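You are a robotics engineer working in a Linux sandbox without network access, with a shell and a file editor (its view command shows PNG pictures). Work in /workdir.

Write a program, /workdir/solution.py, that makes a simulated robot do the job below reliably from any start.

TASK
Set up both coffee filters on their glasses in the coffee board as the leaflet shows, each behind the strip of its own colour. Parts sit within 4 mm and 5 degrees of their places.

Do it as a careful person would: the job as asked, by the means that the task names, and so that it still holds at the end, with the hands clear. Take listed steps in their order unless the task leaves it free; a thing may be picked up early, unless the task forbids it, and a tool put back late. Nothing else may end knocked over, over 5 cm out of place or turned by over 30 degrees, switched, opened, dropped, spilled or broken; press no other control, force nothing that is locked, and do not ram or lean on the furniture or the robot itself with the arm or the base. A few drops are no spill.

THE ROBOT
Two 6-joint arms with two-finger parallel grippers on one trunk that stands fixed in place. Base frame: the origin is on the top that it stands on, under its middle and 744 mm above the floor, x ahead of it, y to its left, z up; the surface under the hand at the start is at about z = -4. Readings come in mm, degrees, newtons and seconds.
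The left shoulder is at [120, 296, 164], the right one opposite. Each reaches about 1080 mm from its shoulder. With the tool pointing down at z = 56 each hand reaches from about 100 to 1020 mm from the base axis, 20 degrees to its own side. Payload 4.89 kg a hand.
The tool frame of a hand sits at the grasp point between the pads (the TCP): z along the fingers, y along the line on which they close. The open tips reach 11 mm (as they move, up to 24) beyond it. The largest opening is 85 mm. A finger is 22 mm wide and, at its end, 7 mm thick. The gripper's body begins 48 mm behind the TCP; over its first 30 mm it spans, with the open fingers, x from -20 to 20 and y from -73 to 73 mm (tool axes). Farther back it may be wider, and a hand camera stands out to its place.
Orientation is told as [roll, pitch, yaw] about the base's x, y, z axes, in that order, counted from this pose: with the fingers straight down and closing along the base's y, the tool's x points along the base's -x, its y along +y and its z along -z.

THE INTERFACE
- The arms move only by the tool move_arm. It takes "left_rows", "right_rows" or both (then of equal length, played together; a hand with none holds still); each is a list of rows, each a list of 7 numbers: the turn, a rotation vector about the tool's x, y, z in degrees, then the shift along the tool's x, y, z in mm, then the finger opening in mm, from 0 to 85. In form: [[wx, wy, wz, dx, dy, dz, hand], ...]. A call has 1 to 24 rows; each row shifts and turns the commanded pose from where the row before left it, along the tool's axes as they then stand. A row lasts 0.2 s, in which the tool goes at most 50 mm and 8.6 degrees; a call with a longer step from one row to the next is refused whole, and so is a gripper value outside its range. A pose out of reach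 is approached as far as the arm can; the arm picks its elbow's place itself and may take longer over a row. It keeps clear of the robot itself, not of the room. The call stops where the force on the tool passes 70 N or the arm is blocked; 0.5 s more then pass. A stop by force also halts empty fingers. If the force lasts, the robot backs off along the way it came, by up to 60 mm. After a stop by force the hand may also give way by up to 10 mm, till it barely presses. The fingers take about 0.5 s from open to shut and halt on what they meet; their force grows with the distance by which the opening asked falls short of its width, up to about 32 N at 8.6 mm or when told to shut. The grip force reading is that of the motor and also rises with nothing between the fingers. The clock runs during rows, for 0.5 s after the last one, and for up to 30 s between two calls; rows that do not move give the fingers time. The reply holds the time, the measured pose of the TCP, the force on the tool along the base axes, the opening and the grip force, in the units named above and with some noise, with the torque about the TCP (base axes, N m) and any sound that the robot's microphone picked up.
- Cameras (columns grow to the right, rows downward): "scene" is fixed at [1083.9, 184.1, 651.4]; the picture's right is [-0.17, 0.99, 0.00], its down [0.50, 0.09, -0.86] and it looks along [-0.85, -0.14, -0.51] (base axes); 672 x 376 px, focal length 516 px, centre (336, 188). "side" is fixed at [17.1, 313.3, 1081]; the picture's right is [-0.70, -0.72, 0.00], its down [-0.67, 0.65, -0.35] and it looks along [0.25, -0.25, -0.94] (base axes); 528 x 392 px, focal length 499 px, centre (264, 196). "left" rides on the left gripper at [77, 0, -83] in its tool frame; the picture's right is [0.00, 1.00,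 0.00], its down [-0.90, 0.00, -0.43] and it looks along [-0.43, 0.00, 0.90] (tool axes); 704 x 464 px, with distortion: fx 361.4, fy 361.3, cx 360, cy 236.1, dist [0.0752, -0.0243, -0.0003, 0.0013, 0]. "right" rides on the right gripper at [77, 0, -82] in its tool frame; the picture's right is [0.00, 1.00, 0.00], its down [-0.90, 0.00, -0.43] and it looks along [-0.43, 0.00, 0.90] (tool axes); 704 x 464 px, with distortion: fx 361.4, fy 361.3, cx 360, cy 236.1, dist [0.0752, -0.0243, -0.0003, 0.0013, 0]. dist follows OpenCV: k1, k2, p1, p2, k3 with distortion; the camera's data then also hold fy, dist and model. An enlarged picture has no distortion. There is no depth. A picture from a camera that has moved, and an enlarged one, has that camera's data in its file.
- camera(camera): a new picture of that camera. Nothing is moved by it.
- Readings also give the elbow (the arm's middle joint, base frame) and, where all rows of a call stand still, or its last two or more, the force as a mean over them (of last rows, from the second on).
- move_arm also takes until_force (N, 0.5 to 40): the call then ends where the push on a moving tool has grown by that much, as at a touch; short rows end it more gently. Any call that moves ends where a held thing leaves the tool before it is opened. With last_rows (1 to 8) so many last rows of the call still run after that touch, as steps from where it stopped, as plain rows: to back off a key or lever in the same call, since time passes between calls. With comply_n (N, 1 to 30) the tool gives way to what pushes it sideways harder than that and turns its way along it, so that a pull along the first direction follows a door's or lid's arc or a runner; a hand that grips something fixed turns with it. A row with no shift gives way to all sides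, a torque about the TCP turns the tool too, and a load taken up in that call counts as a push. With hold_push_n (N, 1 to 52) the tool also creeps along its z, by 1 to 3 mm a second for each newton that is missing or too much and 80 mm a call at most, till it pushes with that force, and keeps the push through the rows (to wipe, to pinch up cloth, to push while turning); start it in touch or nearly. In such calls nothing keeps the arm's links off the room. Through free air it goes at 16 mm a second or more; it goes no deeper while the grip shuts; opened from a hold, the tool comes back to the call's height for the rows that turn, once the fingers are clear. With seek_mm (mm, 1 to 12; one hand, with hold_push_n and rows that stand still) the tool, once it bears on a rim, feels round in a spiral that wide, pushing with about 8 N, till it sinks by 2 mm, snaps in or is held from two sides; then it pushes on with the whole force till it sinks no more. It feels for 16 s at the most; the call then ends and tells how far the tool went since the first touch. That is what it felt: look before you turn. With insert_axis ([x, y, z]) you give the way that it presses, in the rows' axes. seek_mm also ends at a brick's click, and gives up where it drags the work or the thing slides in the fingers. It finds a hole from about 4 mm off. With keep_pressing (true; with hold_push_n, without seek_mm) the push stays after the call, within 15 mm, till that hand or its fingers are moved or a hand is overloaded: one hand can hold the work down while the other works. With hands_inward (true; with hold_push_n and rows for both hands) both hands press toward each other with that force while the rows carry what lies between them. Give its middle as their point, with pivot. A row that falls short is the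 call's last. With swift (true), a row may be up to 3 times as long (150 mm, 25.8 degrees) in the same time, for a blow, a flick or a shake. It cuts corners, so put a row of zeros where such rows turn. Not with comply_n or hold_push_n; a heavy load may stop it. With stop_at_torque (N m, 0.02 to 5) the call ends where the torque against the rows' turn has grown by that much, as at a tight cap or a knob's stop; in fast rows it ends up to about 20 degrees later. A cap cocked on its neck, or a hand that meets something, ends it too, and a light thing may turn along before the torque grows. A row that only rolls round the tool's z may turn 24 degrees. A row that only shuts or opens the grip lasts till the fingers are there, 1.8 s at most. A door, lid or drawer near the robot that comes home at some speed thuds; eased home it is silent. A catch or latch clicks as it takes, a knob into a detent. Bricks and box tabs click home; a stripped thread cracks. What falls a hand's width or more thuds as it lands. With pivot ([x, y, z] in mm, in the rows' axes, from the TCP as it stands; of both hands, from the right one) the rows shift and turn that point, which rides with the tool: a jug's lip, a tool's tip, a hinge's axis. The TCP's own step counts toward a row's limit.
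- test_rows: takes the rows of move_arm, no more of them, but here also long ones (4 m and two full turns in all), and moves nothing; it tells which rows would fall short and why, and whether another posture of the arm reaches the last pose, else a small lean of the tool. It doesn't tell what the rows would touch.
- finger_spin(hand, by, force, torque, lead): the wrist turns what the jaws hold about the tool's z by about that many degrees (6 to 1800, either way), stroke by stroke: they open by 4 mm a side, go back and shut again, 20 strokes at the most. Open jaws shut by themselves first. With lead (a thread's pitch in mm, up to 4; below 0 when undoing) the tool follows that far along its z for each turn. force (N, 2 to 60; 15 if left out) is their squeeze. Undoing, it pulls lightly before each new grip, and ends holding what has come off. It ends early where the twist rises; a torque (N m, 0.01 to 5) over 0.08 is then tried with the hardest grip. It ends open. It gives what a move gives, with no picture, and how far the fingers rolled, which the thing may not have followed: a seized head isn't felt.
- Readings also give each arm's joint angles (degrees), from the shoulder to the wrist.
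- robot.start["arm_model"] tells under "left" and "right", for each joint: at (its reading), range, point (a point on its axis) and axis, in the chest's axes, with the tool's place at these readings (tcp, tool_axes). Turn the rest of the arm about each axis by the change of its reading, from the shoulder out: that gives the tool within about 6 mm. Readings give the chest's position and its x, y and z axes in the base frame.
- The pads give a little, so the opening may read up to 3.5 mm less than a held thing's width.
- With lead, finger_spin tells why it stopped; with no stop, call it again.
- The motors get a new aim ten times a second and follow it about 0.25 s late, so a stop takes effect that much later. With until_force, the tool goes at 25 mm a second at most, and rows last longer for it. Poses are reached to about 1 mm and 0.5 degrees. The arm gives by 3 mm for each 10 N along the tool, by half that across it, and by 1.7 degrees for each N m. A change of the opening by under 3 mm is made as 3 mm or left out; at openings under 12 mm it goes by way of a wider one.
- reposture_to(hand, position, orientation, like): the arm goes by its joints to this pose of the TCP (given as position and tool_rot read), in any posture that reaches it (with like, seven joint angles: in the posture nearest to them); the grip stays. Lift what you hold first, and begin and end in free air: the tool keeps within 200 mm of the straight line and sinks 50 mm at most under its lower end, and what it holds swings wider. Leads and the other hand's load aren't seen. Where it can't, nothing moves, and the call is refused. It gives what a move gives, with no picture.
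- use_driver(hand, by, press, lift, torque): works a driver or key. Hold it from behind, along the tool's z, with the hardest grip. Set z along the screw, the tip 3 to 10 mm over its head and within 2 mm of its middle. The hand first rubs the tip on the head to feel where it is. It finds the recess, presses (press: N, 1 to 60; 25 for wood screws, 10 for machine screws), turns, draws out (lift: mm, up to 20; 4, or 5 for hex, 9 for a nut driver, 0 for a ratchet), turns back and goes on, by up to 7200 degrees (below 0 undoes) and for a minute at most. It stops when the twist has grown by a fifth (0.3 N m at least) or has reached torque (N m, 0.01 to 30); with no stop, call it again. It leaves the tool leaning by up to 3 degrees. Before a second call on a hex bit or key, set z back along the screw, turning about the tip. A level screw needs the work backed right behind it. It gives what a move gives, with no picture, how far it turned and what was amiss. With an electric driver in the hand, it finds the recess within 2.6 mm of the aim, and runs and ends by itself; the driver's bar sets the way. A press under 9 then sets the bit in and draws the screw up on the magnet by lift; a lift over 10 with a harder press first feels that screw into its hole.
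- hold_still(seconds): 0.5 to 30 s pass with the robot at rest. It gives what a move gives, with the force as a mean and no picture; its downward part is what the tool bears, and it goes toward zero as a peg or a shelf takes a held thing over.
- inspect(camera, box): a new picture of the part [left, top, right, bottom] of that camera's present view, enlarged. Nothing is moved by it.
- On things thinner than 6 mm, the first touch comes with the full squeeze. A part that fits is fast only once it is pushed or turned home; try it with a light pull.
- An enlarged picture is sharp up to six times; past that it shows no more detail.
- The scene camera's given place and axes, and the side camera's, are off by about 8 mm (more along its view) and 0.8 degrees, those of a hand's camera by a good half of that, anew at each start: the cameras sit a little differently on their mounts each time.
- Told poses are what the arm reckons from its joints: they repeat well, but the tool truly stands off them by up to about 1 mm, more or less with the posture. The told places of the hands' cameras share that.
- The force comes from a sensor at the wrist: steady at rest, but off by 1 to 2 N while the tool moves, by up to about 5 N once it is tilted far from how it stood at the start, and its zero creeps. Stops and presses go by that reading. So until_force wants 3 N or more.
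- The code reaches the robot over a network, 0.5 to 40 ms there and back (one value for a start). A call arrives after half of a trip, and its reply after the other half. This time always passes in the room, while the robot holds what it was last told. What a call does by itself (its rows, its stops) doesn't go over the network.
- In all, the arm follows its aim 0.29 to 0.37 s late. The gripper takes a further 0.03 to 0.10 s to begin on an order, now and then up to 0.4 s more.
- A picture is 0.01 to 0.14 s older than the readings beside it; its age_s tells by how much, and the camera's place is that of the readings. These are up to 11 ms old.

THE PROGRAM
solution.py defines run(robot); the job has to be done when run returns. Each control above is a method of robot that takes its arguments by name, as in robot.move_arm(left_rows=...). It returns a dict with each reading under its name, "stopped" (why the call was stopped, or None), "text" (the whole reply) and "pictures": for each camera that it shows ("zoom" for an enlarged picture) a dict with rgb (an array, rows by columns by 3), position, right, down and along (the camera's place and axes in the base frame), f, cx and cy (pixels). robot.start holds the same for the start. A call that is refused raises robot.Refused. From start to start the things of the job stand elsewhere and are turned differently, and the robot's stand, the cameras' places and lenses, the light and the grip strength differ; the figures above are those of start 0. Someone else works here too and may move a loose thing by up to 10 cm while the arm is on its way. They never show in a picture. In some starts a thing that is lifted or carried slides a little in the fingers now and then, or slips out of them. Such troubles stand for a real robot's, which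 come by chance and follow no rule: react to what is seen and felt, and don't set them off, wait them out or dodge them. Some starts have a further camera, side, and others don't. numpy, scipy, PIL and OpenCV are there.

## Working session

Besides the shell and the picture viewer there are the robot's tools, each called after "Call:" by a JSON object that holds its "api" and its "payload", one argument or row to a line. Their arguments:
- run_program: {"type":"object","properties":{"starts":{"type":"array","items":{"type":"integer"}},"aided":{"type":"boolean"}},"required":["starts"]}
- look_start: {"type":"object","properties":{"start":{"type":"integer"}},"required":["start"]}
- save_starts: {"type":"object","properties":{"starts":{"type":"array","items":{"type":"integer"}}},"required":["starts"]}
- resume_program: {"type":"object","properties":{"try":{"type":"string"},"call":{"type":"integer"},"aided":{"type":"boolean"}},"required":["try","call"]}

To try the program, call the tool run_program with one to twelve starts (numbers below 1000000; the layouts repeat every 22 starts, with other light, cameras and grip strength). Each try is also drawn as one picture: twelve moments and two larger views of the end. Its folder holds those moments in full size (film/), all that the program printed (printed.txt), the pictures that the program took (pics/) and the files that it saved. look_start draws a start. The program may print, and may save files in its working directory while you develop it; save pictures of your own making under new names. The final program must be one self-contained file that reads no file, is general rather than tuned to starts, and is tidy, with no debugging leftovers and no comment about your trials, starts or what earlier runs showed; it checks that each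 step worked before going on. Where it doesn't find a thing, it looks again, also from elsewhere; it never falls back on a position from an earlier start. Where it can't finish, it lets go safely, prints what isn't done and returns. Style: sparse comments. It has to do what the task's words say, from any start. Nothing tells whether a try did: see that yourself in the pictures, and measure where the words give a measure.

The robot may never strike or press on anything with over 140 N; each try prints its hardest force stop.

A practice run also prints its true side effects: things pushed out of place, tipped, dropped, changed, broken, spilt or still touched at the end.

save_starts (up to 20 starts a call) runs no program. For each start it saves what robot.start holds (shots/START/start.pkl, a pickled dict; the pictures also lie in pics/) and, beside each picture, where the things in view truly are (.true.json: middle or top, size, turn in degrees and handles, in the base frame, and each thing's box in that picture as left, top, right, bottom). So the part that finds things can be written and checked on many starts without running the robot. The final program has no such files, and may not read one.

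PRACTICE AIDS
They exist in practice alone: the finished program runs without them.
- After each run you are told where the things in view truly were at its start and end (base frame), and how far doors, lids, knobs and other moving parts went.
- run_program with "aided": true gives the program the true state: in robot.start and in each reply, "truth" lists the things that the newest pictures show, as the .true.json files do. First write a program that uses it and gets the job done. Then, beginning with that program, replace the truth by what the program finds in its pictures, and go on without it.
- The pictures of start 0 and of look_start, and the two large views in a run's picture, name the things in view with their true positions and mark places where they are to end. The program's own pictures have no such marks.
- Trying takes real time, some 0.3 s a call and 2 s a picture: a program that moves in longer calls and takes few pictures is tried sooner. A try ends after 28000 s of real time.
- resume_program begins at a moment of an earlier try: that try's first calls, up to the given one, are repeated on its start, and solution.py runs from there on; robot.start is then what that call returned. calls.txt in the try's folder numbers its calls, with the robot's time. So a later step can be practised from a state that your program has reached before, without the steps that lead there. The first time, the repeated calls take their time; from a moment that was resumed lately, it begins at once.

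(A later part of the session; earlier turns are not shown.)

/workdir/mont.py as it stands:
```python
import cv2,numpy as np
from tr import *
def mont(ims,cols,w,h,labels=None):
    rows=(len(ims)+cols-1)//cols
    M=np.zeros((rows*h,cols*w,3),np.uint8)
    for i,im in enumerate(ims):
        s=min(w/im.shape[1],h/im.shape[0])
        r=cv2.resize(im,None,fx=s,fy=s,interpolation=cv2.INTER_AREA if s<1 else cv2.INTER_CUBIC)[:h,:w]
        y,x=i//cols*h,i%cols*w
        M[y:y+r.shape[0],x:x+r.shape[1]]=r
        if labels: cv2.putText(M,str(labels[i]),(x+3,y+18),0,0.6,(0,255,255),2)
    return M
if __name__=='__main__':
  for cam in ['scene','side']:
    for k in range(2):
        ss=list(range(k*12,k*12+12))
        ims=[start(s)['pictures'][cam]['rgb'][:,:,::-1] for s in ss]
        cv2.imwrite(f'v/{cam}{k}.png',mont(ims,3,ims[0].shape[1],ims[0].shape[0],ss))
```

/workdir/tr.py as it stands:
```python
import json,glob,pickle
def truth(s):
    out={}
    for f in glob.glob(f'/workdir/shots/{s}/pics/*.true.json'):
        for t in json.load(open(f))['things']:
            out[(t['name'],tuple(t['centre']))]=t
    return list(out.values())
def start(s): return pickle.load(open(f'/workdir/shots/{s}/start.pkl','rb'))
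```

View /workdir/v/z12.png

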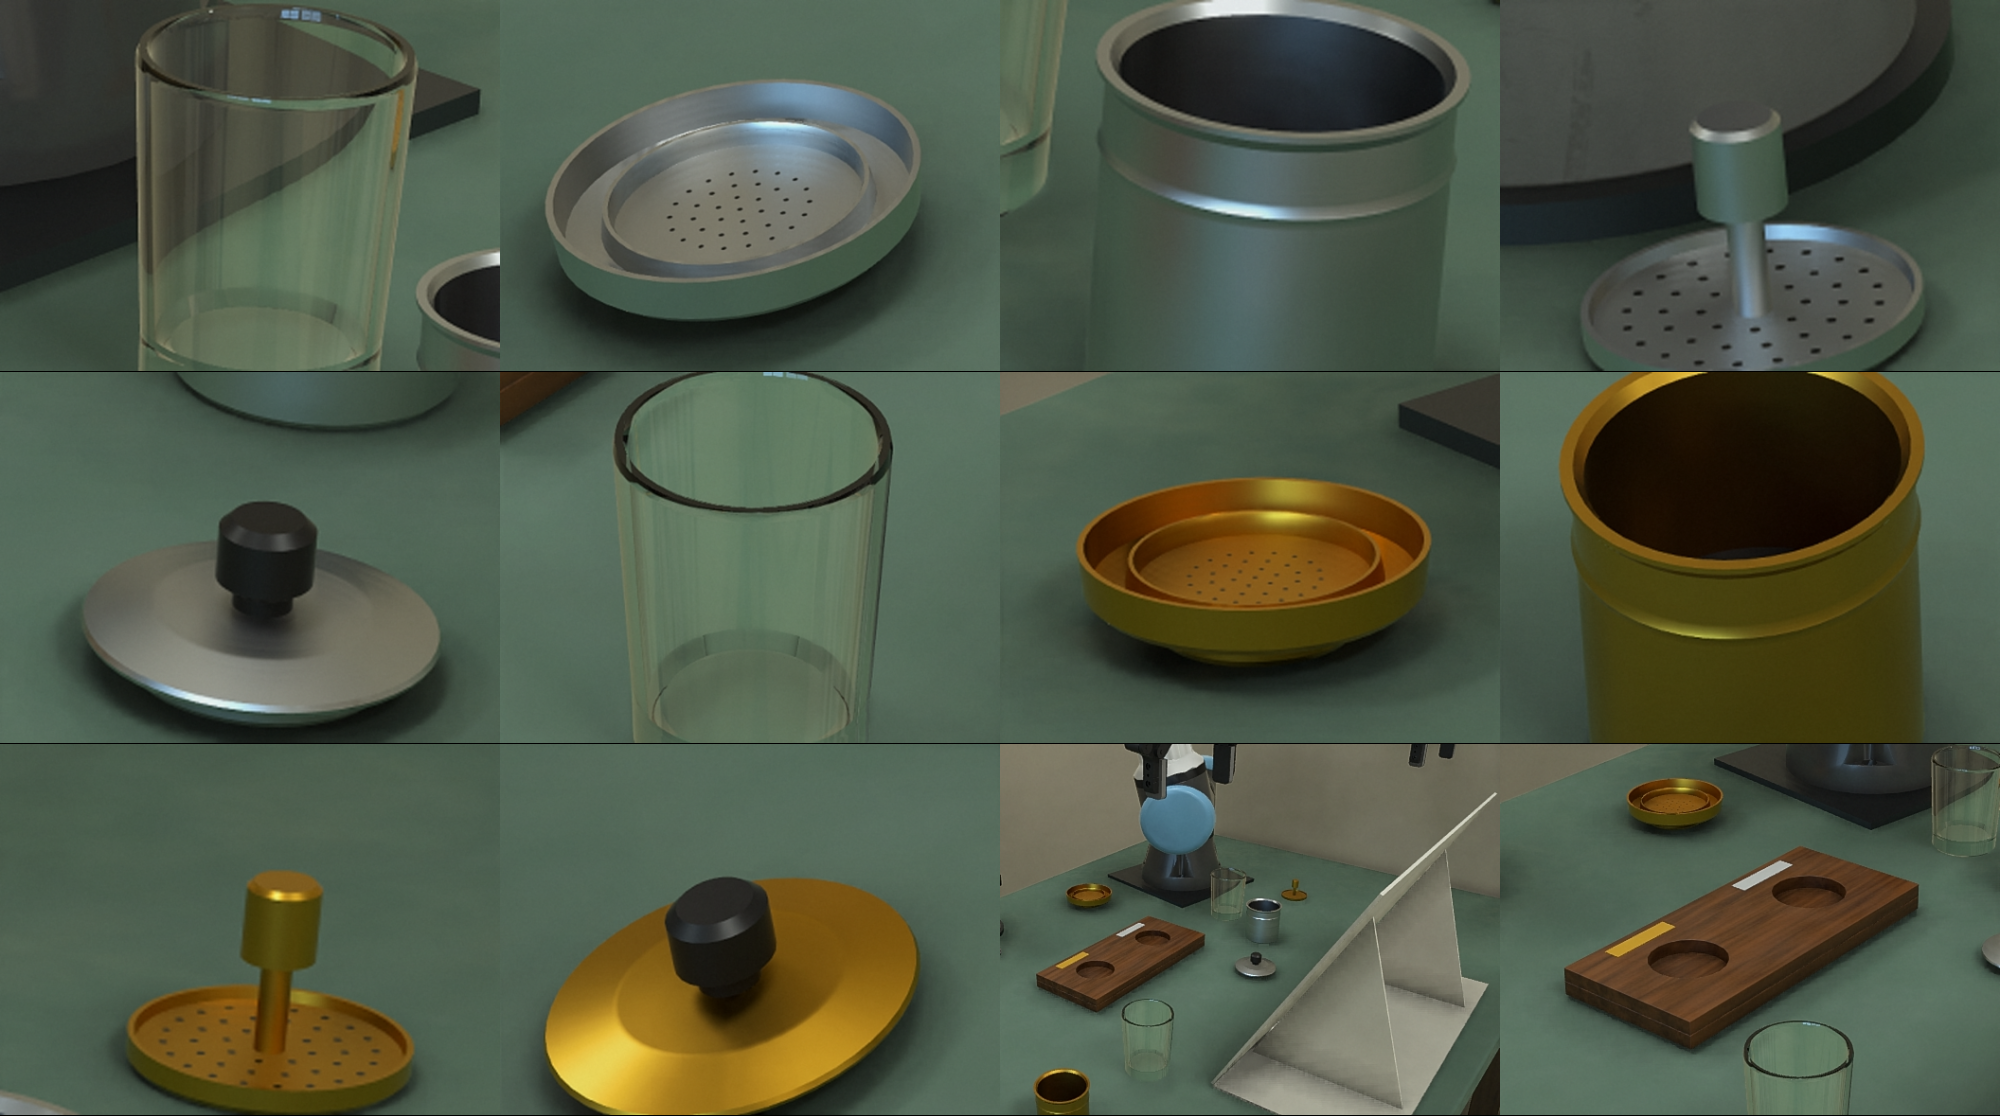

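```bash
cd /workdir; cat > solution.py <<'E'
import numpy as np, cv2, time
def run(robot):
    for b in ([185,25,270,90],[255,40,340,105],[185,75,270,140],[250,90,335,155]):
        robot.inspect(camera='side',box=b)
    for b in ([250,120,350,190],[380,60,480,190],[300,180,440,270]):
        robot.inspect(camera='scene',box=b)
    o=robot.test_rows(left_rows=[[0,0,0,0,0,-100,85],[0,0,0,400,0,0,85],[0,0,0,0,-700,0,85],[0,0,90,0,0,200,85]])
    print(o)
    o=robot.move_arm(left_rows=[[0,0,0,0,0,-30,85]]*3)
    print({k:v for k,v in o.items() if k not in('pictures','truth')}, o.get('pictures',{}).keys())
    o=robot.camera(camera='left')
    print({k:v for k,v in o.items() if k not in('pictures','truth')}, o.get('pictures',{}).keys())
    o=robot.hold_still(seconds=0.5)
    print({k:v for k,v in o.items() if k not in('pictures','truth')}, o.get('pictures',{}).keys())
    print([a for a in dir(robot) if not a.startswith('_')])
E
```

```text
(no output)
```

Call:
{"api": "run_program", "payload": {
  "starts": [19],
  "aided": true
}}

```text
start 19: the program ran to its end; ended at 2 s after 11 calls; force stops 0; side effects: none; picture: runs/004_start19/film.png
truly, at the start (base frame, mm): coffee glass middle [366.0, 108.0, 34.0], turned 123.0 degrees; silver filter plate middle [64.0, -276.0, 7.0], turned 101.0 degrees; silver filter chamber middle [396.0, -48.0, 24.0], turned -35.0 degrees; silver filter press middle [284.0, -417.0, 13.0], turned -149.0 degrees; silver filter lid middle [169.0, 210.0, 10.0], turned -82.0 degrees; coffee glass middle [410.0, -246.0, 34.0], turned -97.0 degrees; gold filter plate middle [135.0, 72.0, 7.0], turned 47.0 degrees; gold filter chamber middle [158.0, -581.0, 24.0], turned -138.0 degrees; gold filter press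 middle [143.0, -84.0, 13.0], turned -67.0 degrees; gold filter lid middle [400.0, -515.0, 10.0], turned -123.0 degrees; coffee filter leaflet middle [606.0, -98.0, 130.0], turned -94.0 degrees
truly, at the end (base frame, mm): coffee glass middle [366.0, 108.0, 34.0], turned 123.0 degrees; silver filter plate middle [64.0, -276.0, 7.0], turned 101.0 degrees; silver filter chamber middle [396.0, -48.0, 24.0], turned -35.0 degrees; silver filter press middle [284.0, -417.0, 13.0], turned -149.0 degrees; silver filter lid middle [169.0, 210.0, 10.0], turned -82.0 degrees; coffee glass middle [410.0, -246.0, 34.0], turned -97.0 degrees; gold filter plate middle [135.0, 72.0, 7.0], turned 47.0 degrees; gold filter chamber middle [158.0, -581.0, 24.0], turned -138.0 degrees; gold filter press middle [143.0, -84.0, 13.0], turned -67.0 degrees; gold filter lid middle [400.0, -515.0, 10.0], turned -123.0 degrees
58.8], 'left_tool_rot': [0.0, -0.1, -0.1], 'left_wrist_force': [0.1, -0.7, -0.1], 'left_ft_torque': [0.1, 0.01, -0.01], 'left_finger_gap': 85.3, 'left_finger_force': 0.0, 'left_joint angles': [-0.8, -10.1, 0.0, 97.5, 87.4, 90.0, -0.8], 'left_elbow': [-14.9, 412.0, 582.0], 'right_position': [394.4, -661.2, 373.7], 'right_tool_rot': [-0.1, 0.1, 0.0], 'right_wrist_force': [0.1, -0.2, 0.1], 'right_ft_torque': [0.03, 0.01, -0.01], 'right_finger_gap': 85.3, 'right_finger_force': 0.0, 'right_joint angles': [-54.7, -13.6, 0.0, 98.0, 84.4, 90.1, -54.7], 'right_elbow': [7.9, -334.0, 576.8], "left joints allow a turn about the tool's z of": [170.0, -170.0], 'chest position': [0.0, 0.1, 164.0], 'chest axes': [[1.0, 0.0, 0.0], [0.0, 1.0, 0.0], [0.0, 0.0, 1.0]]} dict_keys([])
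{'stopped': None, 'text': 'taken', 'taken': ''} dict_keys(['left'])
{'stopped': None, 'text': 'time: 2.3\nleft_position: [479.1, 291.7, 358.4]\nleft_tool_rot: [0.0, 0.0, -0.1]\nleft_wrist_force: [0.0, -0.2, -0.2]\nleft_mean force: [0.09, -0.64, -0.02]\nleft_ft_torque: [0.03, 0.0, -0.01]\nleft_finger_gap: 85.3\nleft_finger_force: 0.0\nleft_joint angles: [-0.8, -10.1, 0.0, 97.5, 87.4, 90.0, -0.8]\nleft_elbow: [-13.8, 411.9, 581.9]\nright_position: [394.4, -661.2, 373.7]\nright_tool_rot: [-0.1, 0.1, 0.0]\nright_wrist_force: [-0.1, 0.0, -0.1]\nright_mean force: [-0.14, 0.01, -0.06]\nright_ft_torque: [0.0, -0.02, 0.0]\nright_finger_gap: 85.3\nright_finger_force: 0.0\nright_joint angles: [-54.7, -13.6, 0.0, 98.0, 84.4, 90.1, -54.7]\nright_elbow: [7.9, -334.0, 576.8]\nchest position: [0.0, 0.1, 164.0]\nchest axes: [[1.0, 0.0, 0.0], [0.0, 1.0, 0.0], [0.0, 0.0, 1.0]]', 'time': 2.3, 'left_position': [479.1, 291.7, 358.4], 'left_tool_rot': [0.0, 0.0, -0.1], 'left_wrist_force': [0.0, -0.2, -0.2], 'left_mean force': [0.09, -0.64, -0.02], 'left_ft_torque': [0.03, 0.0, -0.01], 'left_finger_gap': 85.3, 'left_finger_force': 0.0, 'left_joint angles': [-0.8, -10.1, 0.0, 97.5, 87.4, 90.0, -0.8], 'left_elbow': [-13.8, 411.9, 581.9], 'right_position': [394.4, -661.2, 373.7], 'right_tool_rot': [-0.1, 0.1, 0.0], 'right_wrist_force': [-0.1, 0.0, -0.1], 'right_mean force': [-0.14, 0.01, -0.06], 'right_ft_torque': [0.0, -0.02, 0.0], 'right_finger_gap': 85.3, 'right_finger_force': 0.0, 'right_joint angles': [-54.7, -13.6, 0.0, 98.0, 84.4, 90.1, -54.7], 'right_elbow': [7.9, -334.0, 576.8], 'chest position': [0.0, 0.1, 164.0], 'chest axes': [[1.0, 0.0, 0.0], [0.0, 1.0, 0.0], [0.0, 0.0, 1.0]]} dict_keys([])
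['Refused', 'start']
```

```bash
cd /workdir; head -c 3500 runs/004_start19/printed.txt; python3 -c "
from mont import *
import glob
fs=sorted(glob.glob(f'runs/004_start19/pics/*zoom*.png'))
cv2.imwrite(f'v/z.png',mont([cv2.imread(f) for f in fs[:4]],2,900,668))
cv2.imwrite(f'v/z2.png',mont([cv2.imread(f) for f in fs[4:]],2,672,376))
"
```

```text
{'stopped': None, 'text': "left hand would fall short: row 2, 3, 4 (row 2: the arm can't take that pose from this posture; short by 11.0 mm and 0.0 degrees; no clear posture reaches the last pose from here)", 'left hand would fall short': "row 2, 3, 4 (row 2: the arm can't take that pose from this posture; short by 11.0 mm and 0.0 degrees; no clear posture reaches the last pose from here)", 'truth': [{'name': 'coffee glass', 'centre': [366.0, 108.0, 34.0], 'size': [58.0, 58.0, 75.0], 'yaw': 123.0, 'tilt': 0, 'foot_top_z': [-3.0, 72.0]}, {'name': 'silver filter plate', 'centre': [64.0, -276.0, 7.0], 'size': [80.0, 80.0, 21.0], 'yaw': 101.0, 'tilt': 0, 'foot_top_z': [-3.0, 18.0]}, {'name': 'silver filter chamber', 'centre': [396.0, -48.0, 24.0], 'size': [55.0, 55.0, 55.0], 'yaw': -35.0, 'tilt': 0, 'foot_top_z': [-3.0, 52.0]}, {'name': 'silver filter press', 'centre': [284.0, -417.0, 13.0], 'size': [46.0, 46.0, 32.0], 'yaw': -149.0, 'tilt': 0, 'foot_top_z': [-3.0, 29.0]}, {'name': 'silver filter lid', 'centre': [169.0, 210.0, 10.0], 'size': [59.0, 59.0, 27.0], 'yaw': -82.0, 'tilt': 0, 'foot_top_z': [-3.0, 24.0]}, {'name': 'coffee glass', 'centre': [410.0, -246.0, 34.0], 'size': [58.0, 58.0, 75.0], 'yaw': -97.0, 'tilt': 0, 'foot_top_z': [-3.0, 72.0]}, {'name': 'gold filter plate', 'centre': [135.0, 72.0, 7.0], 'size': [80.0, 80.0, 21.0], 'yaw': 47.0, 'tilt': 0, 'foot_top_z': [-3.0, 18.0]}, {'name': 'gold filter chamber', 'centre':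 [158.0, -581.0, 24.0], 'size': [55.0, 55.0, 55.0], 'yaw': -138.0, 'tilt': 0, 'foot_top_z': [-3.0, 52.0]}, {'name': 'gold filter press', 'centre': [143.0, -84.0, 13.0], 'size': [46.0, 46.0, 32.0], 'yaw': -67.0, 'tilt': 0, 'foot_top_z': [-3.0, 29.0]}, {'name': 'gold filter lid', 'centre': [400.0, -515.0, 10.0], 'size': [59.0, 59.0, 27.0], 'yaw': -123.0, 'tilt': 0, 'foot_top_z': [-3.0, 24.0]}, {'name': 'coffee filter leaflet', 'centre': [606.0, -98.0, 130.0], 'size': [420.0, 193.0, 265.0], 'yaw': -94.0, 'tilt': 0, 'foot_top_z': [-3.0, 262.0]}], 'pictures': {}}
{'stopped': None, 'text': "time: 1.3\nleft_position: [479.0, 291.7, 358.8]\nleft_tool_rot: [0.0, -0.1, -0.1]\nleft_wrist_force: [0.1, -0.7, -0.1]\nleft_ft_torque: [0.1, 0.01, -0.01]\nleft_finger_gap: 85.3\nleft_finger_force: 0.0\nleft_joint angles: [-0.8, -10.1, 0.0, 97.5, 87.4, 90.0, -0.8]\nleft_elbow: [-14.9, 412.0, 582.0]\nright_position: [394.4, -661.2, 373.7]\nright_tool_rot: [-0.1, 0.1, 0.0]\nright_wrist_force: [0.1, -0.2, 0.1]\nright_ft_torque: [0.03, 0.01, -0.01]\nright_finger_gap: 85.3\nright_finger_force: 0.0\nright_joint angles: [-54.7, -13.6, 0.0, 98.0, 84.4, 90.1, -54.7]\nright_elbow: [7.9, -334.0, 576.8]\nleft joints allow a turn about the tool's z of: [170.0, -170.0]\nchest position: [0.0, 0.1, 164.0]\nchest axes: [[1.0, 0.0, 0.0], [0.0, 1.0, 0.0], [0.0, 0.0, 1.0]]", 'time': 1.3, 'left_position': [479.0, 291.7, 358.8], 'left_tool_rot': [0.0, -0.1, -0.1], 'left_wrist_force': [0.1, -0.7, -0.1], 'left_ft_torque': [0.1, 0.01, -0.01], 'left_finger_gap': 85.3, 'left_finger_force': 0.0, 'left_joint angles': [-0.8, -10.1, 0.0, 97.5, 87.4, 90.0, -0.8], 'left_elbow': [-14.9, 412.0, 582.0], 'right_position': [394.4, -661.2, 373.7], 'right_tool_rot': [-0.1, 0.1, 0.0], 'right_wrist_force': [0.1, -0.2, 0.1], 'right_ft_torque':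 [0.03, 0.01, -0.01], 'right_finger_gap': 85.3, 'right_finger_force': 0.0, 'right_joint angles': [-54.7, -13.6, 0.0, 98.0, 84.4, 90.1, -54.7], 'right_elbow': [7.9, -334.0, 576.8], "left joints allow a turn about the tool's z of": [170.0, 
```

View /workdir/v/z.png

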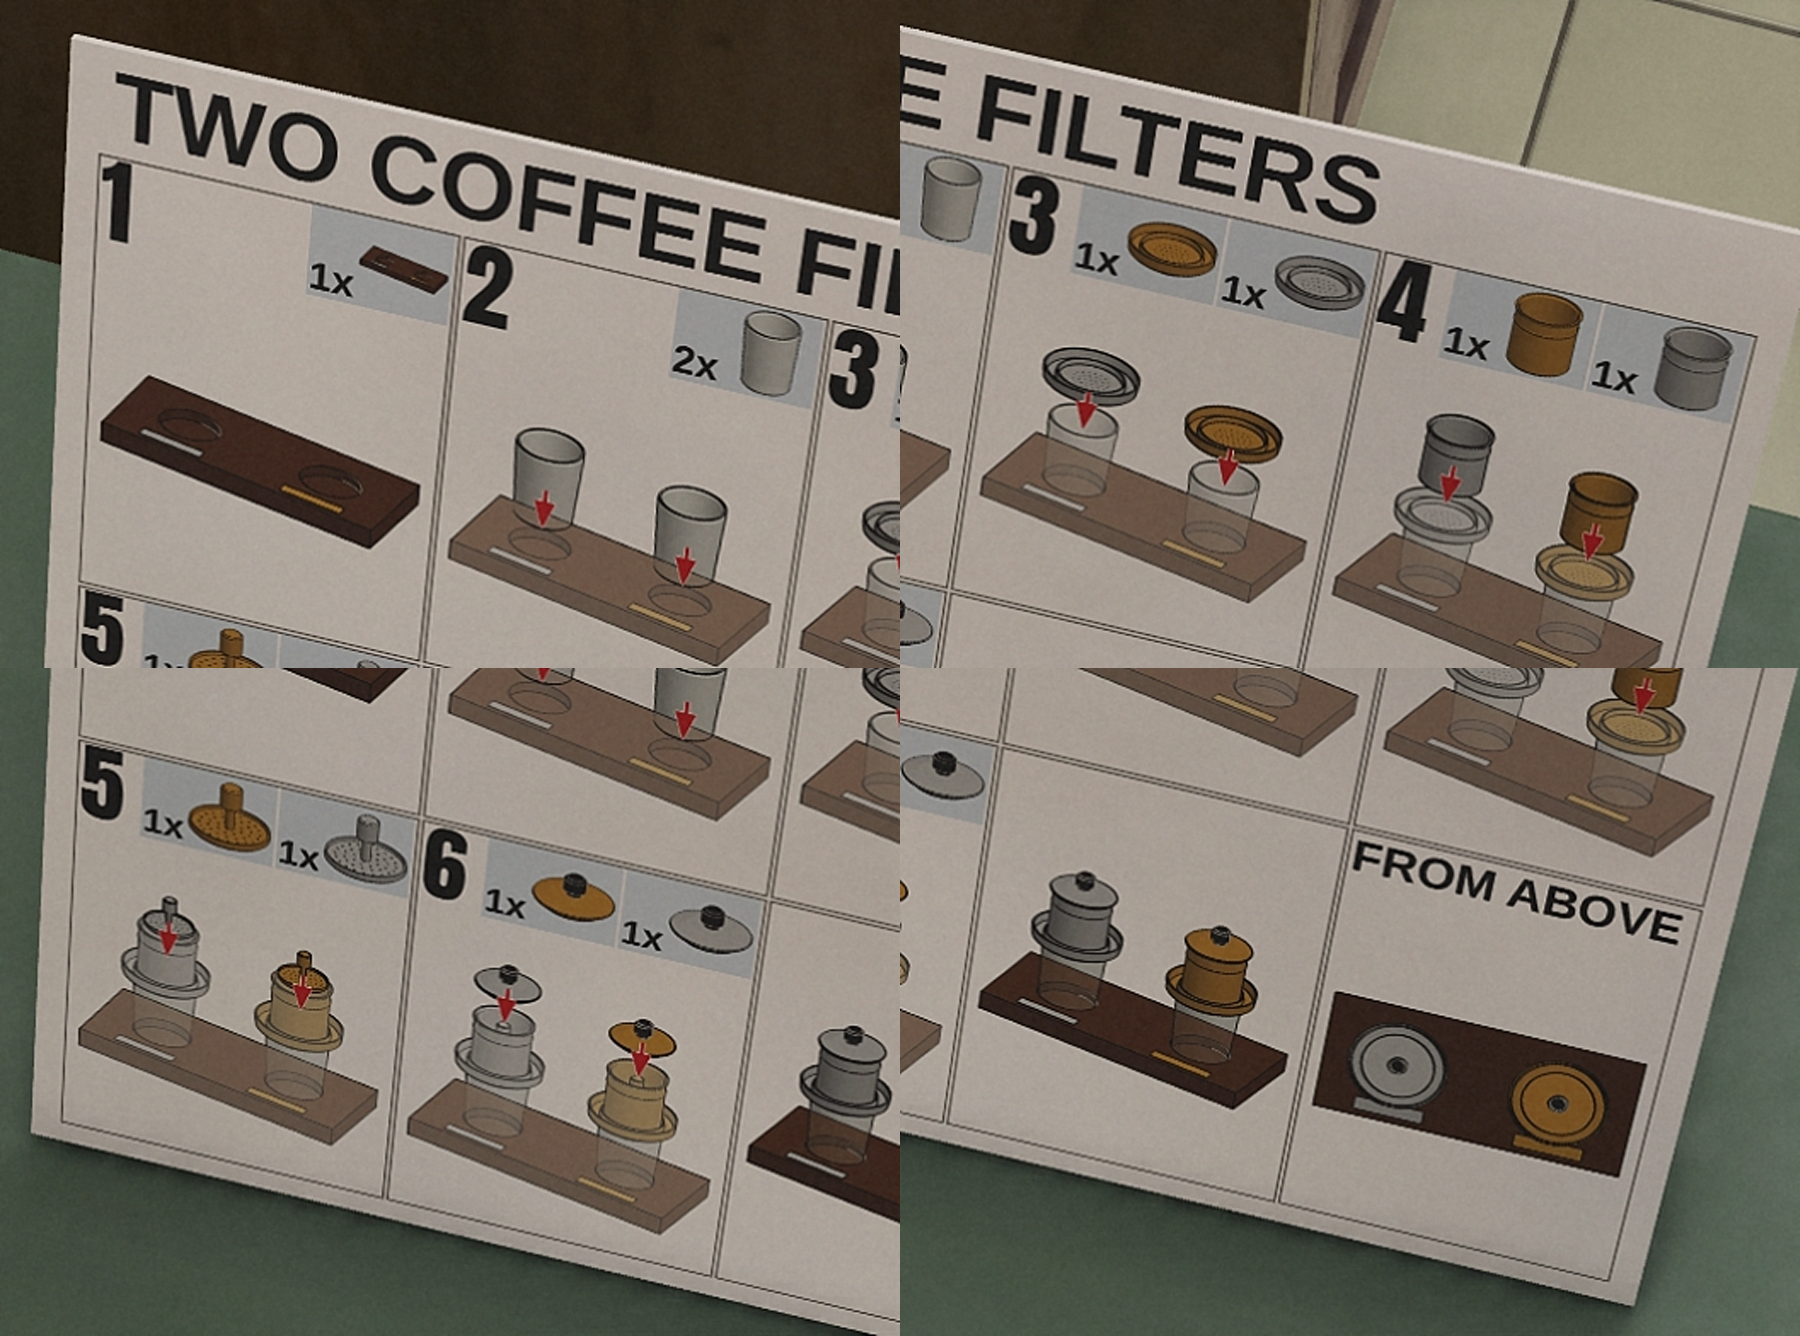

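View /workdir/runs/004_start19/film.png

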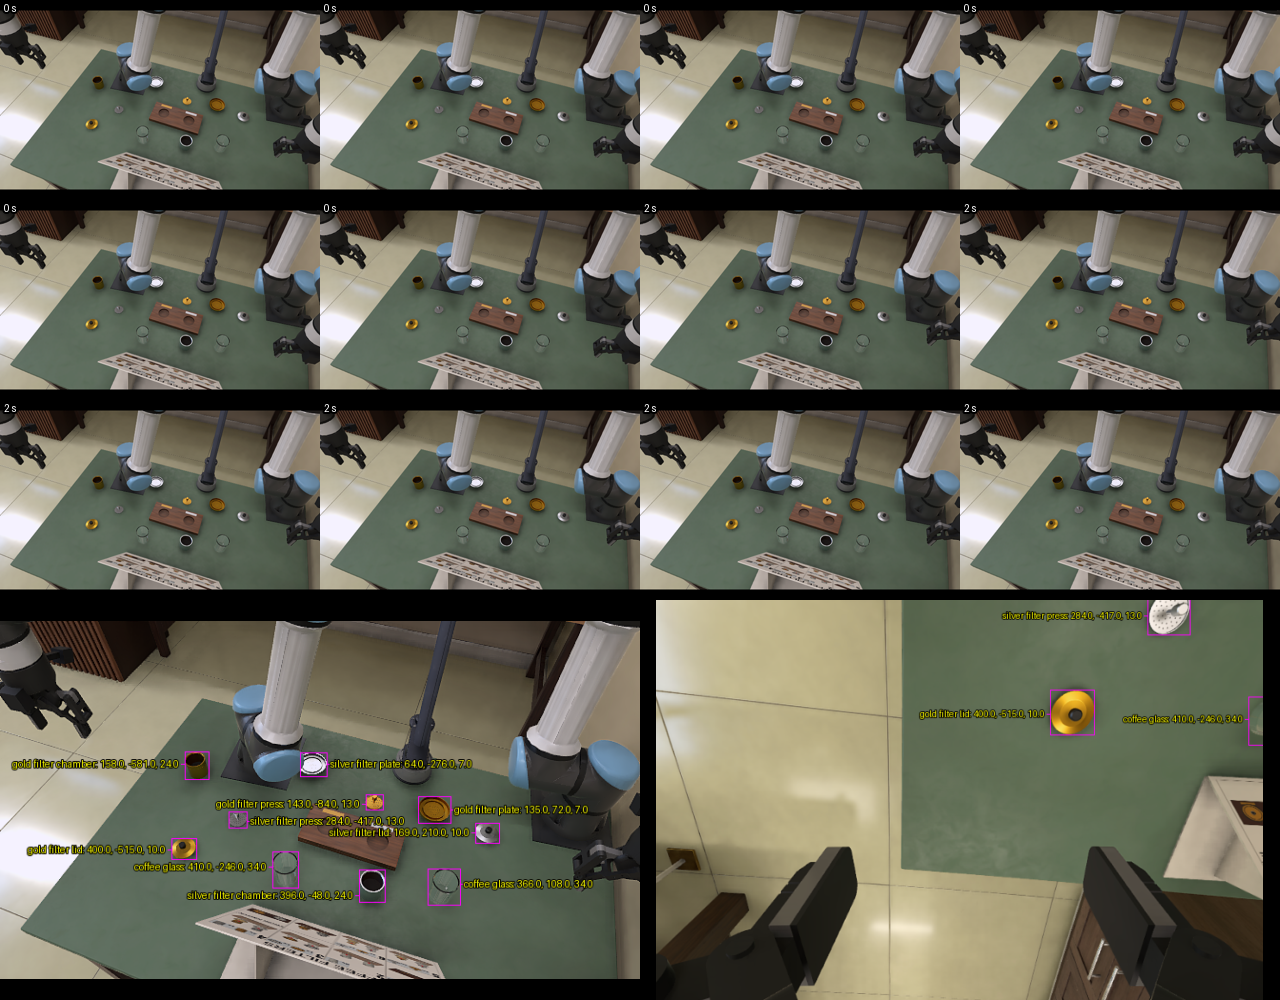

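Call:
{"api": "save_starts", "payload": {
  "starts": [1040,2041,3042,4043,5044,6045,7046,8047,9048,10049,110050,220051,330052,440053,550054,660055,770056,880057,990058,123459]
}}

```text
shots/1040: start.pkl, pics/000_scene.true.json, pics/000_right.true.json, pics/000_left.true.json, pics/000_side.true.json
shots/2041: start.pkl, pics/000_scene.true.json, pics/000_right.true.json, pics/000_left.true.json, pics/000_side.true.json
shots/3042: start.pkl, pics/000_scene.true.json, pics/000_right.true.json, pics/000_left.true.json, pics/000_side.true.json
shots/4043: start.pkl, pics/000_scene.true.json, pics/000_right.true.json, pics/000_left.true.json, pics/000_side.true.json
shots/5044: start.pkl, pics/000_scene.true.json, pics/000_right.true.json, pics/000_left.true.json, pics/000_side.true.json
shots/6045: start.pkl, pics/000_scene.true.json, pics/000_right.true.json, pics/000_left.true.json, pics/000_side.true.json
shots/7046: start.pkl, pics/000_scene.true.json, pics/000_right.true.json, pics/000_left.true.json, pics/000_side.true.json
shots/8047: start.pkl, pics/000_scene.true.json, pics/000_right.true.json, pics/000_left.true.json, pics/000_side.true.json
shots/9048: start.pkl, pics/000_scene.true.json, pics/000_right.true.json, pics/000_left.true.json, pics/000_side.true.json
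shots/10049: start.pkl, pics/000_scene.true.json, pics/000_right.true.json, pics/000_left.true.json, pics/000_side.true.json
shots/110050: start.pkl, pics/000_scene.true.json, pics/000_right.true.json, pics/000_left.true.json, pics/000_side.true.json
shots/220051: start.pkl, pics/000_scene.true.json, pics/000_right.true.json, pics/000_left.true.json, pics/000_side.true.json
shots/330052: start.pkl, pics/000_scene.true.json, pics/000_right.true.json, pics/000_left.true.json, pics/000_side.true.json
shots/440053: start.pkl, pics/000_scene.true.json, pics/000_right.true.json, pics/000_left.true.json, pics/000_side.true.json
shots/550054: start.pkl, pics/000_scene.true.json, pics/000_right.true.json, pics/000_left.true.json, pics/000_side.true.json
shots/660055: start.pkl, pics/000_scene.true.json, pics/000_right.true.json, pics/000_left.true.json, pics/000_side.true.json
shots/770056: start.pkl, pics/000_scene.true.json, pics/000_right.true.json, pics/000_left.true.json, pics/000_side.true.json
shots/880057: start.pkl, pics/000_scene.true.json, pics/000_right.true.json, pics/000_left.true.json, pics/000_side.true.json
shots/990058: start.pkl, pics/000_scene.true.json, pics/000_right.true.json, pics/000_left.true.json, pics/000_side.true.json
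shots/123459: start.pkl, pics/000_scene.true.json, pics/000_right.true.json, pics/000_left.true.json, pics/000_side.true.json
```

Call:
{"api": "look_start", "payload": {
  "start": 11
}}

```text
time: 0.0
left_position: [383.9, -58.9, 291.9]
left_tool_rot: [0.0, 0.0, -0.1]
left_wrist_force: [0.0, 0.0, 0.0]
left_ft_torque: [0.0, 0.0, 0.0]
left_finger_gap: 85.3
left_finger_force: 0.1
left_joint angles: [42.5, 9.9, 0.0, 87.3, 97.2, 90.0, 42.5]
left_elbow: [109.2, 365.0, 583.0]
right_position: [383.6, -578.9, 279.7]
right_tool_rot: [-0.1, 0.2, 0.0]
right_wrist_force: [0.0, 0.0, 0.0]
right_ft_torque: [0.0, 0.0, 0.0]
right_finger_gap: 85.3
right_finger_force: 0.2
right_joint angles: [-47.8, -21.4, 0.0, 116.9, 95.5, 90.2, -47.8]
right_elbow: [-39.0, -300.1, 559.9]
chest position: [-0.1, -0.1, 164.0]
chest axes: [[1.0, -0.0003, 0.0], [0.0003, 1.0, 0.0], [0.0, 0.0, 1.0]]
pictures: runs/006_start11/pics/000_scene.png, runs/006_start11/pics/000_right.png, runs/006_start11/pics/000_left.png, runs/006_start11/pics/000_side.png
```

```bash
cd /workdir; python3 -c "
from tr import *
import os,numpy as np
ss=sorted(int(s) for s in os.listdir('shots'))
lay={}
for s in ss:
    T=truth(s)
    L=lay.setdefault(s%22,{})
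    n0=len(L)
    for t in T: L[(t['name'],tuple(t['centre']))]=t
    if s>=22: print(s,s%22,n0,len(L),[t['name'] for t in T if t['tilt']], list(start(s)['pictures']), start(s)['left_position'], start(s)['right_position'])
json.dump({k:list(v.values()) for k,v in lay.items()},open('layouts.json','w'))
for k in (8,11,19): print(k,[(t['name'],t['centre'],t['yaw']) for t in lay[k].values() if 'coffee b' in t['name'] or 'leaf' in t['name']])
from mont import *
ss=[s for s in ss if s>40]
cv2.imwrite('v/scene2.png',mont([start(s)['pictures']['scene']['rgb'][:,:,::-1] for s in ss],4,504,282,[f'{s} L{s%22}' for s in ss]))
"
```

```text
22 0 12 12 [] ['scene', 'right', 'left', 'side'] [333.9, 451.0, 295.8] [473.8, 25.0, 288.7]
23 1 12 12 [] ['scene', 'right', 'left', 'side'] [373.1, 509.7, 336.4] [474.1, 23.5, 245.9]
24 2 12 12 [] ['scene', 'right', 'left', 'side'] [324.2, 457.7, 237.6] [473.7, 26.7, 279.0]
25 3 12 12 [] ['scene', 'right', 'left', 'side'] [383.1, 409.9, 324.7] [442.4, -433.4, 275.1]
26 4 12 12 [] ['scene', 'right', 'left', 'side'] [504.2, 519.2, 277.0] [472.2, 48.3, 290.4]
27 5 12 12 [] ['scene', 'right', 'left', 'side'] [438.2, 502.8, 274.1] [474.2, 26.4, 294.9]
28 6 12 12 [] ['scene', 'right', 'left', 'side'] [293.1, 374.0, 278.6] [559.1, -621.9, 358.6]
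29 7 12 12 [] ['scene', 'right', 'left', 'side'] [363.1, 428.1, 332.3] [473.0, 41.3, 292.1]
30 8 11 11 [] ['scene', 'right', 'left', 'side'] [309.9, 359.6, 256.3] [653.4, -281.9, 256.8]
31 9 12 14 [] ['scene', 'right', 'left', 'side'] [364.2, 426.8, 247.0] [473.8, 22.6, 250.7]
32 10 12 12 [] ['scene', 'right', 'left', 'side'] [417.2, 435.5, 342.5] [474.7, -19.2, 274.3]
33 11 11 13 [] ['scene', 'right', 'left', 'side'] [474.4, -6.0, 291.0] [423.6, -585.8, 246.0]
34 12 12 12 [] ['scene', 'right', 'left', 'side'] [499.3, 634.7, 276.9] [385.5, 48.3, 309.0]
35 13 12 12 [] ['scene', 'right', 'left', 'side'] [493.8, 635.1, 258.3] [473.0, 36.3, 303.0]
36 14 12 12 [] ['scene', 'right', 'left', 'side'] [393.8, 565.3, 346.0] [385.2, 49.2, 345.6]
37 15 12 12 [] ['scene', 'right', 'left', 'side'] [449.2, 336.3, 257.8] [551.8, -101.1, 275.9]
38 16 12 12 [] ['scene', 'right', 'left', 'side'] [363.6, 304.7, 303.9] [433.1, -516.0, 305.9]
39 17 12 12 [] ['scene', 'right', 'left', 'side'] [377.3, 414.6, 321.8] [383.8, 59.9, 320.5]
1040 6 12 12 [] ['scene', 'right', 'left', 'side'] [320.8, 349.7, 294.5] [554.0, -615.5, 360.8]
2041 17 12 12 [] ['scene', 'right', 'left', 'side'] [360.1, 430.2, 250.9] [472.5, 44.9, 265.1]
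3042 6 12 12 [] ['scene', 'right', 'left', 'side'] [304.0, 364.6, 278.3] [474.6, -18.8, 277.6]
4043 17 12 12 [] ['scene', 'right', 'left', 'side'] [370.2, 421.9, 242.9] [472.8, 42.7, 295.7]
5044 6 12 12 [] ['scene', 'right', 'left', 'side'] [342.7, 328.1, 331.7] [474.5, -9.6, 286.7]
6045 17 12 12 [] ['scene', 'right', 'left', 'side'] [320.1, 459.8, 291.5] [475.4, 15.2, 271.2]
7046 6 12 12 [] ['scene', 'right', 'left', 'side'] [299.8, 367.8, 344.2] [448.2, -537.6, 420.9]
8047 17 12 12 [] ['scene', 'right', 'left', 'side'] [348.3, 439.8, 241.4] [474.2, 11.0, 251.3]
9048 6 12 12 [] ['scene', 'right', 'left', 'side'] [350.9, 319.6, 284.1] [553.7, -616.0, 401.1]
10049 17 12 12 [] ['scene', 'right', 'left', 'side'] [386.7, 406.8, 306.7] [474.4, 20.1, 317.3]
110050 6 12 12 [] ['scene', 'right', 'left', 'side'] [355.2, 315.2, 281.4] [474.3, 19.8, 270.8]
123459 17 12 12 [] ['scene', 'right', 'left', 'side'] [305.7, 470.7, 293.4] [474.2, 23.2, 308.0]
220051 7 12 12 [] ['scene', 'right', 'left', 'side'] [336.8, 448.5, 251.0] [382.7, 63.6, 300.9]
330052 8 11 11 [] ['scene', 'right', 'left', 'side'] [395.0, 398.9, 322.0] [653.4, -281.7, 272.0]
440053 9 14 14 [] ['scene', 'right', 'left', 'side'] [352.8, 436.5, 256.8] [473.6, 34.5, 242.2]
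550054 10 12 12 [] ['scene', 'right', 'left', 'side'] [328.7, 454.8, 305.9] [470.4, 65.8, 286.2]
660055 11 13 13 [] ['scene', 'right', 'left', 'side'] [560.9, -11.0, 323.9] [325.3, -457.0, 283.0]
770056 12 12 12 [] ['scene', 'right', 'left', 'side'] [407.9, 466.7, 271.6] [474.0, 26.4, 298.5]
880057 13 12 12 [] ['scene', 'right', 'left', 'side'] [152.2, 667.1, 330.3] [473.1, 39.8, 237.3]
990058 14 12 12 [] ['scene', 'right', 'left', 'side'] [438.4, 488.8, 318.3] [473.6, 31.5, 290.9]
8 [('coffee filter leaflet', [634.0, 49.0, 132.0], -89.0)]
11 [('coffee board', [176.0, -66.0, 2.0], 95.0)]
19 [('coffee filter leaflet', [606.0, -98.0, 130.0], -94.0)]
```

View /workdir/v/scene2.png

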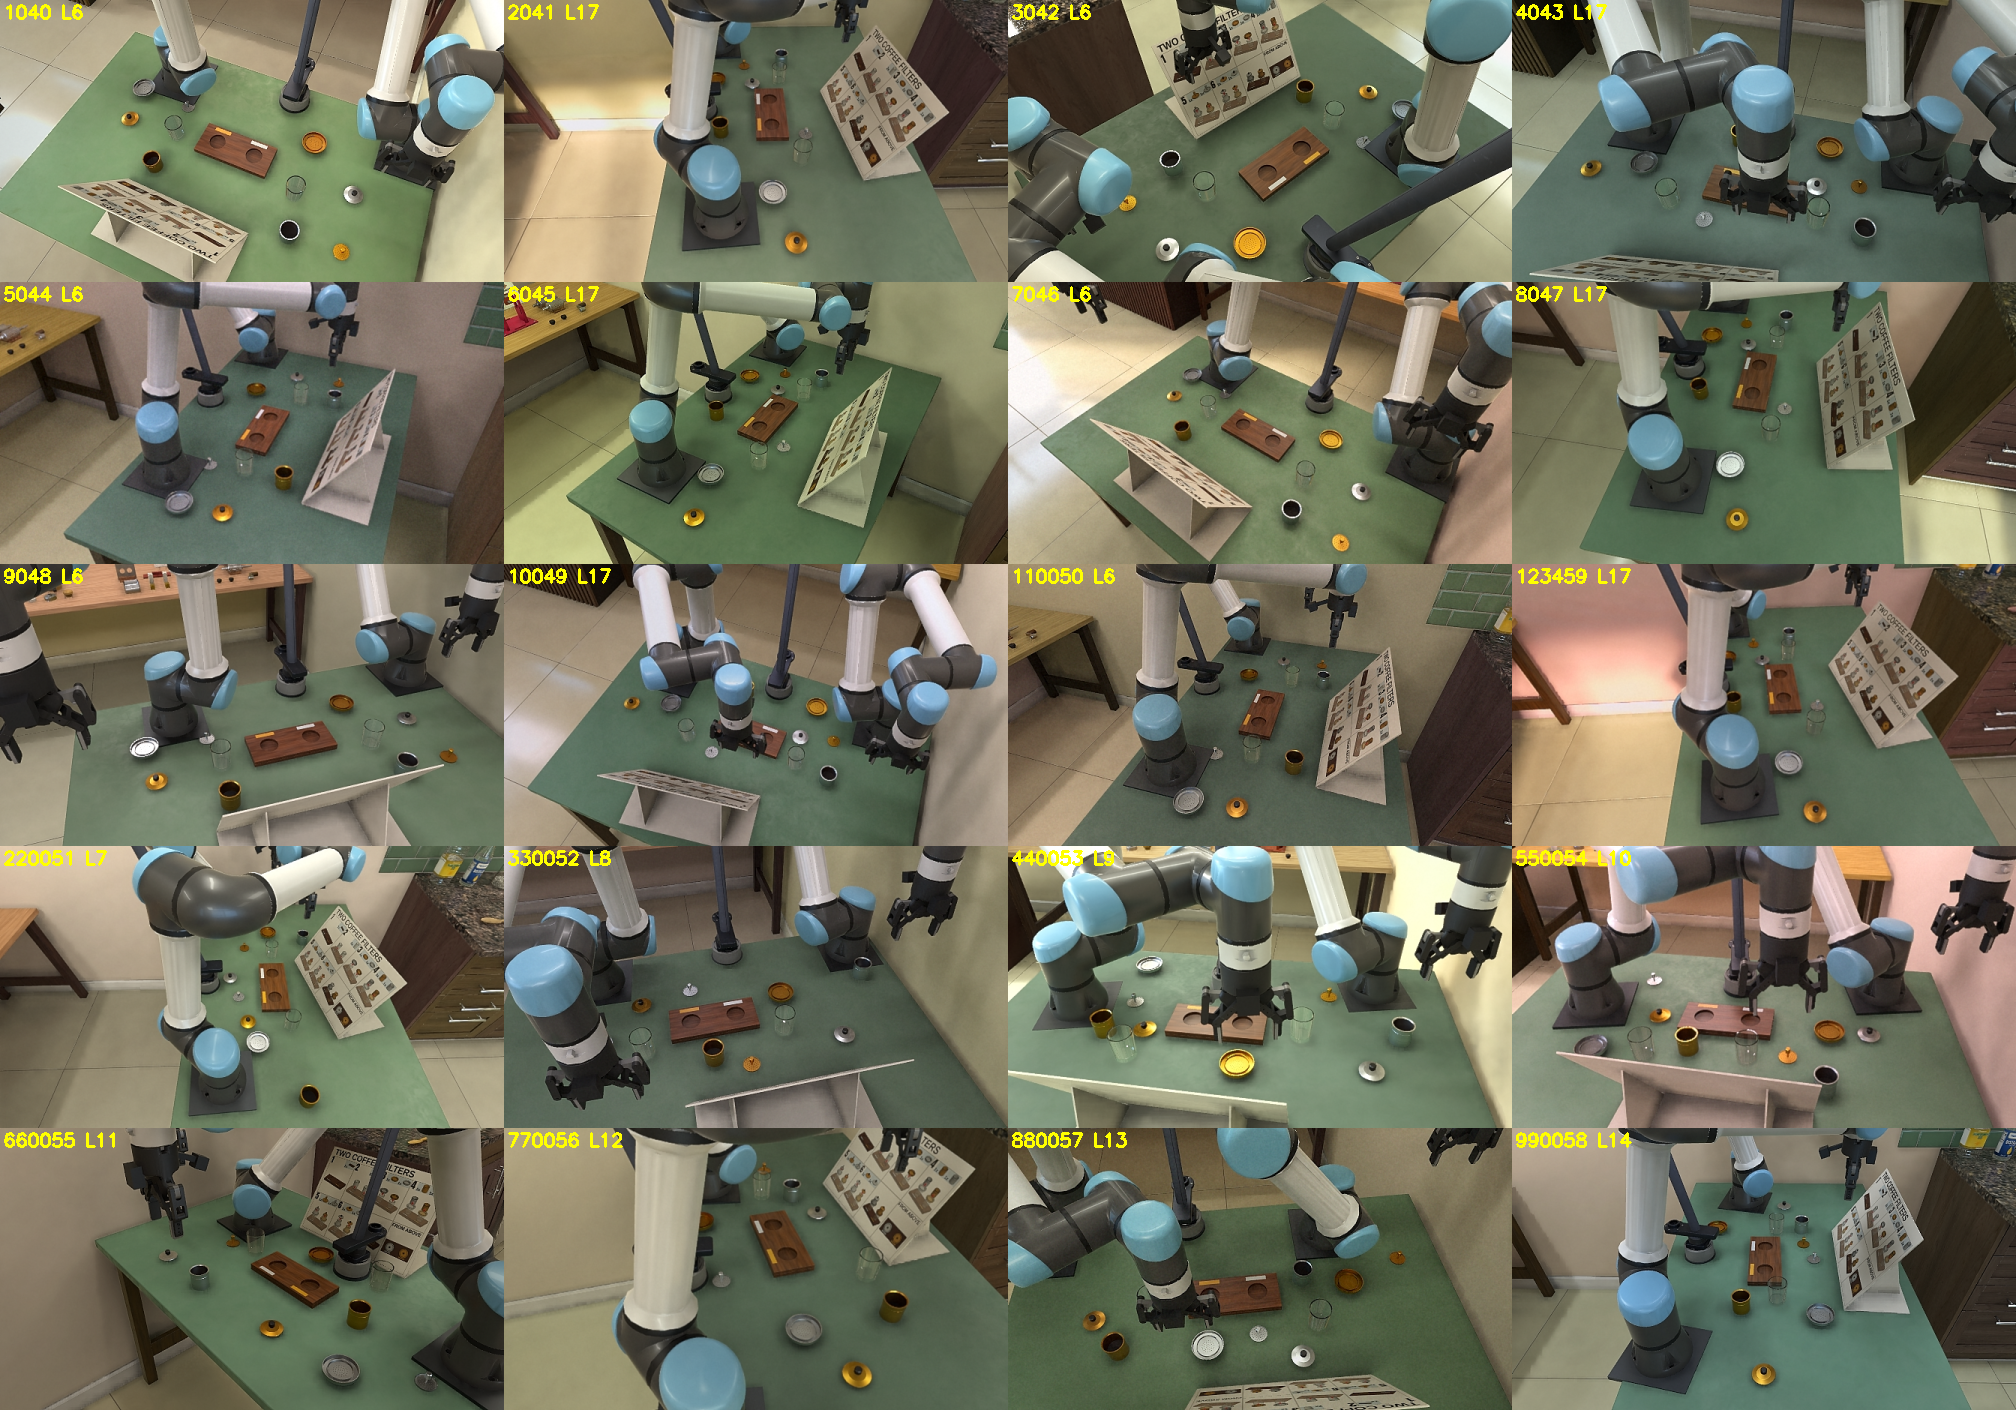

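```bash
cd /workdir; cat > xlib.py <<'E'
import numpy as np, cv2, time, pickle
from scipy.spatial.transform import Rotation as Rot
DOWN=np.diag([-1.,1,-1])
def orient(yaw,tilt=0.):
    return Rot.from_euler('yz',[tilt,yaw],degrees=True).as_matrix()@DOWN
def proj(p,X):
    d=np.asarray(X,float)-p['position']; z=d@p['along']
    x=(d@p['right'])/z; y=(d@p['down'])/z
    if p.get('dist') is not None:
        k1,k2,p1,p2,k3=p['dist']; r2=x*x+y*y; g=1+r2*(k1+r2*(k2+r2*k3))
        x,y=x*g+2*p1*x*y+p2*(r2+2*x*x),y*g+p1*(r2+2*y*y)+2*p2*x*y
    return np.stack([p['cx']+p['f']*x,p['cy']+p.get('fy',p['f'])*y],-1)
class X:
    def __init__(s,robot):
        s.r=robot; s.o=robot.start; s.gap={'left':85,'right':85}; s.truth=robot.start.get('truth')
    def pose(s,h):
        return np.array(s.o[h+'_position']),Rot.from_euler('xyz',s.o[h+'_tool_rot'],degrees=True).as_matrix()@DOWN
    def go(s,h,p=None,R=None,gap=None,step=40,turn=8,hold=0,**kw):
        p0,R0=s.pose(h)
        p=p0 if p is None else np.array(p,float); R=R0 if R is None else R
        if gap is not None: s.gap[h]=gap
        w=Rot.from_matrix(R0.T@R).as_rotvec()
        n=int(max(1,np.ceil(np.linalg.norm(p-p0)/step),np.ceil(np.degrees(np.linalg.norm(w))/turn)))
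        rows=[]
        for i in range(n):
            Ri=R0@Rot.from_rotvec(w*i/n).as_matrix()
            rows.append([*map(float,np.degrees(w)/n),*map(float,Ri.T@(p-p0)/n),s.gap[h]])
        rows+=[[0]*6+[s.gap[h]]]*hold
        for i in range(0,len(rows),24):
            s.o=s.r.move_arm(**{h+'_rows':rows[i:i+24]},**kw)
            if s.o['stopped']: break
        o=s.o
        print(h,'->',np.round(p,1),'at',o[h+'_position'],o[h+'_tool_rot'],'F',o[h+'_wrist_force'],'gap',o[h+'_finger_gap'],o[h+'_finger_force'],'t',o['time'],o['stopped'] or '',[l for l in o['text'].split('\n') if not l.startswith(('left','right','time','chest'))] or '')
        return o
    def cam(s,c):
        o=s.r.camera(camera=c); s.truth=o.get('truth'); return o['pictures'][c]
    def zoom(s,c,p,X,r):
        u,v=proj(p,X); z=(np.array(X)-p['position'])@p['along']; r=r*p['f']/z
        H,W=p['rgb'].shape[:2]
        box=[max(0,int(u-r)),max(0,int(v-r)),min(W,int(u+r)),min(H,int(v+r))]
        o=s.r.inspect(camera=c,box=box); s.truth=o.get('truth')
        return o['pictures']['zoom']
E
cat > e1.py <<'E'
def run(robot):
    x=X(robot); T=robot.start['truth']
    by={}
    for t in T: by.setdefault(t['name'],[]).append(t)
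    b=np.array(by['coffee board'][0]['centre'])
    t0=time.time()
    x.go('right',[380,0,400])
    x.go('right',[b[0]-60,b[1],300])
    p=x.cam('right'); x.zoom('right',p,b,90)
    print('wall',time.time()-t0)
    x.go('right',[b[0],b[1],150])
    p=x.cam('right')
    x.go('right',[b[0],b[1],150],orient(90))
    p=x.cam('right')
    x.go('right',[b[0],b[1],150],orient(180))
    p=x.cam('right')
    x.go('right',[250,0,250],orient(180,-30))
    p=x.cam('right')
    x.go('right',[250,0,250],orient(180,-60))
    p=x.cam('right')
    x.go('right',[300,-150,350],orient(90,0))
    x.go('right',[300,-100,350],orient(90,-65))
    x.go('left',[300,250,250],orient(0))
    p=x.cam('right'); x.zoom('right',p,[300,250,330],120)
    x.go('left',[300,250,250],orient(90))
    p=x.cam('right'); x.zoom('right',p,[300,250,330],120)
    for g in (85,70,55,30,20,12,0):
        x.go('left',gap=g,hold=3)
        x.zoom('right',p,[300,250,275],60)
    print('wall',time.time()-t0)
E
cat xlib.py e1.py > solution.py
```

```text
(no output)
```

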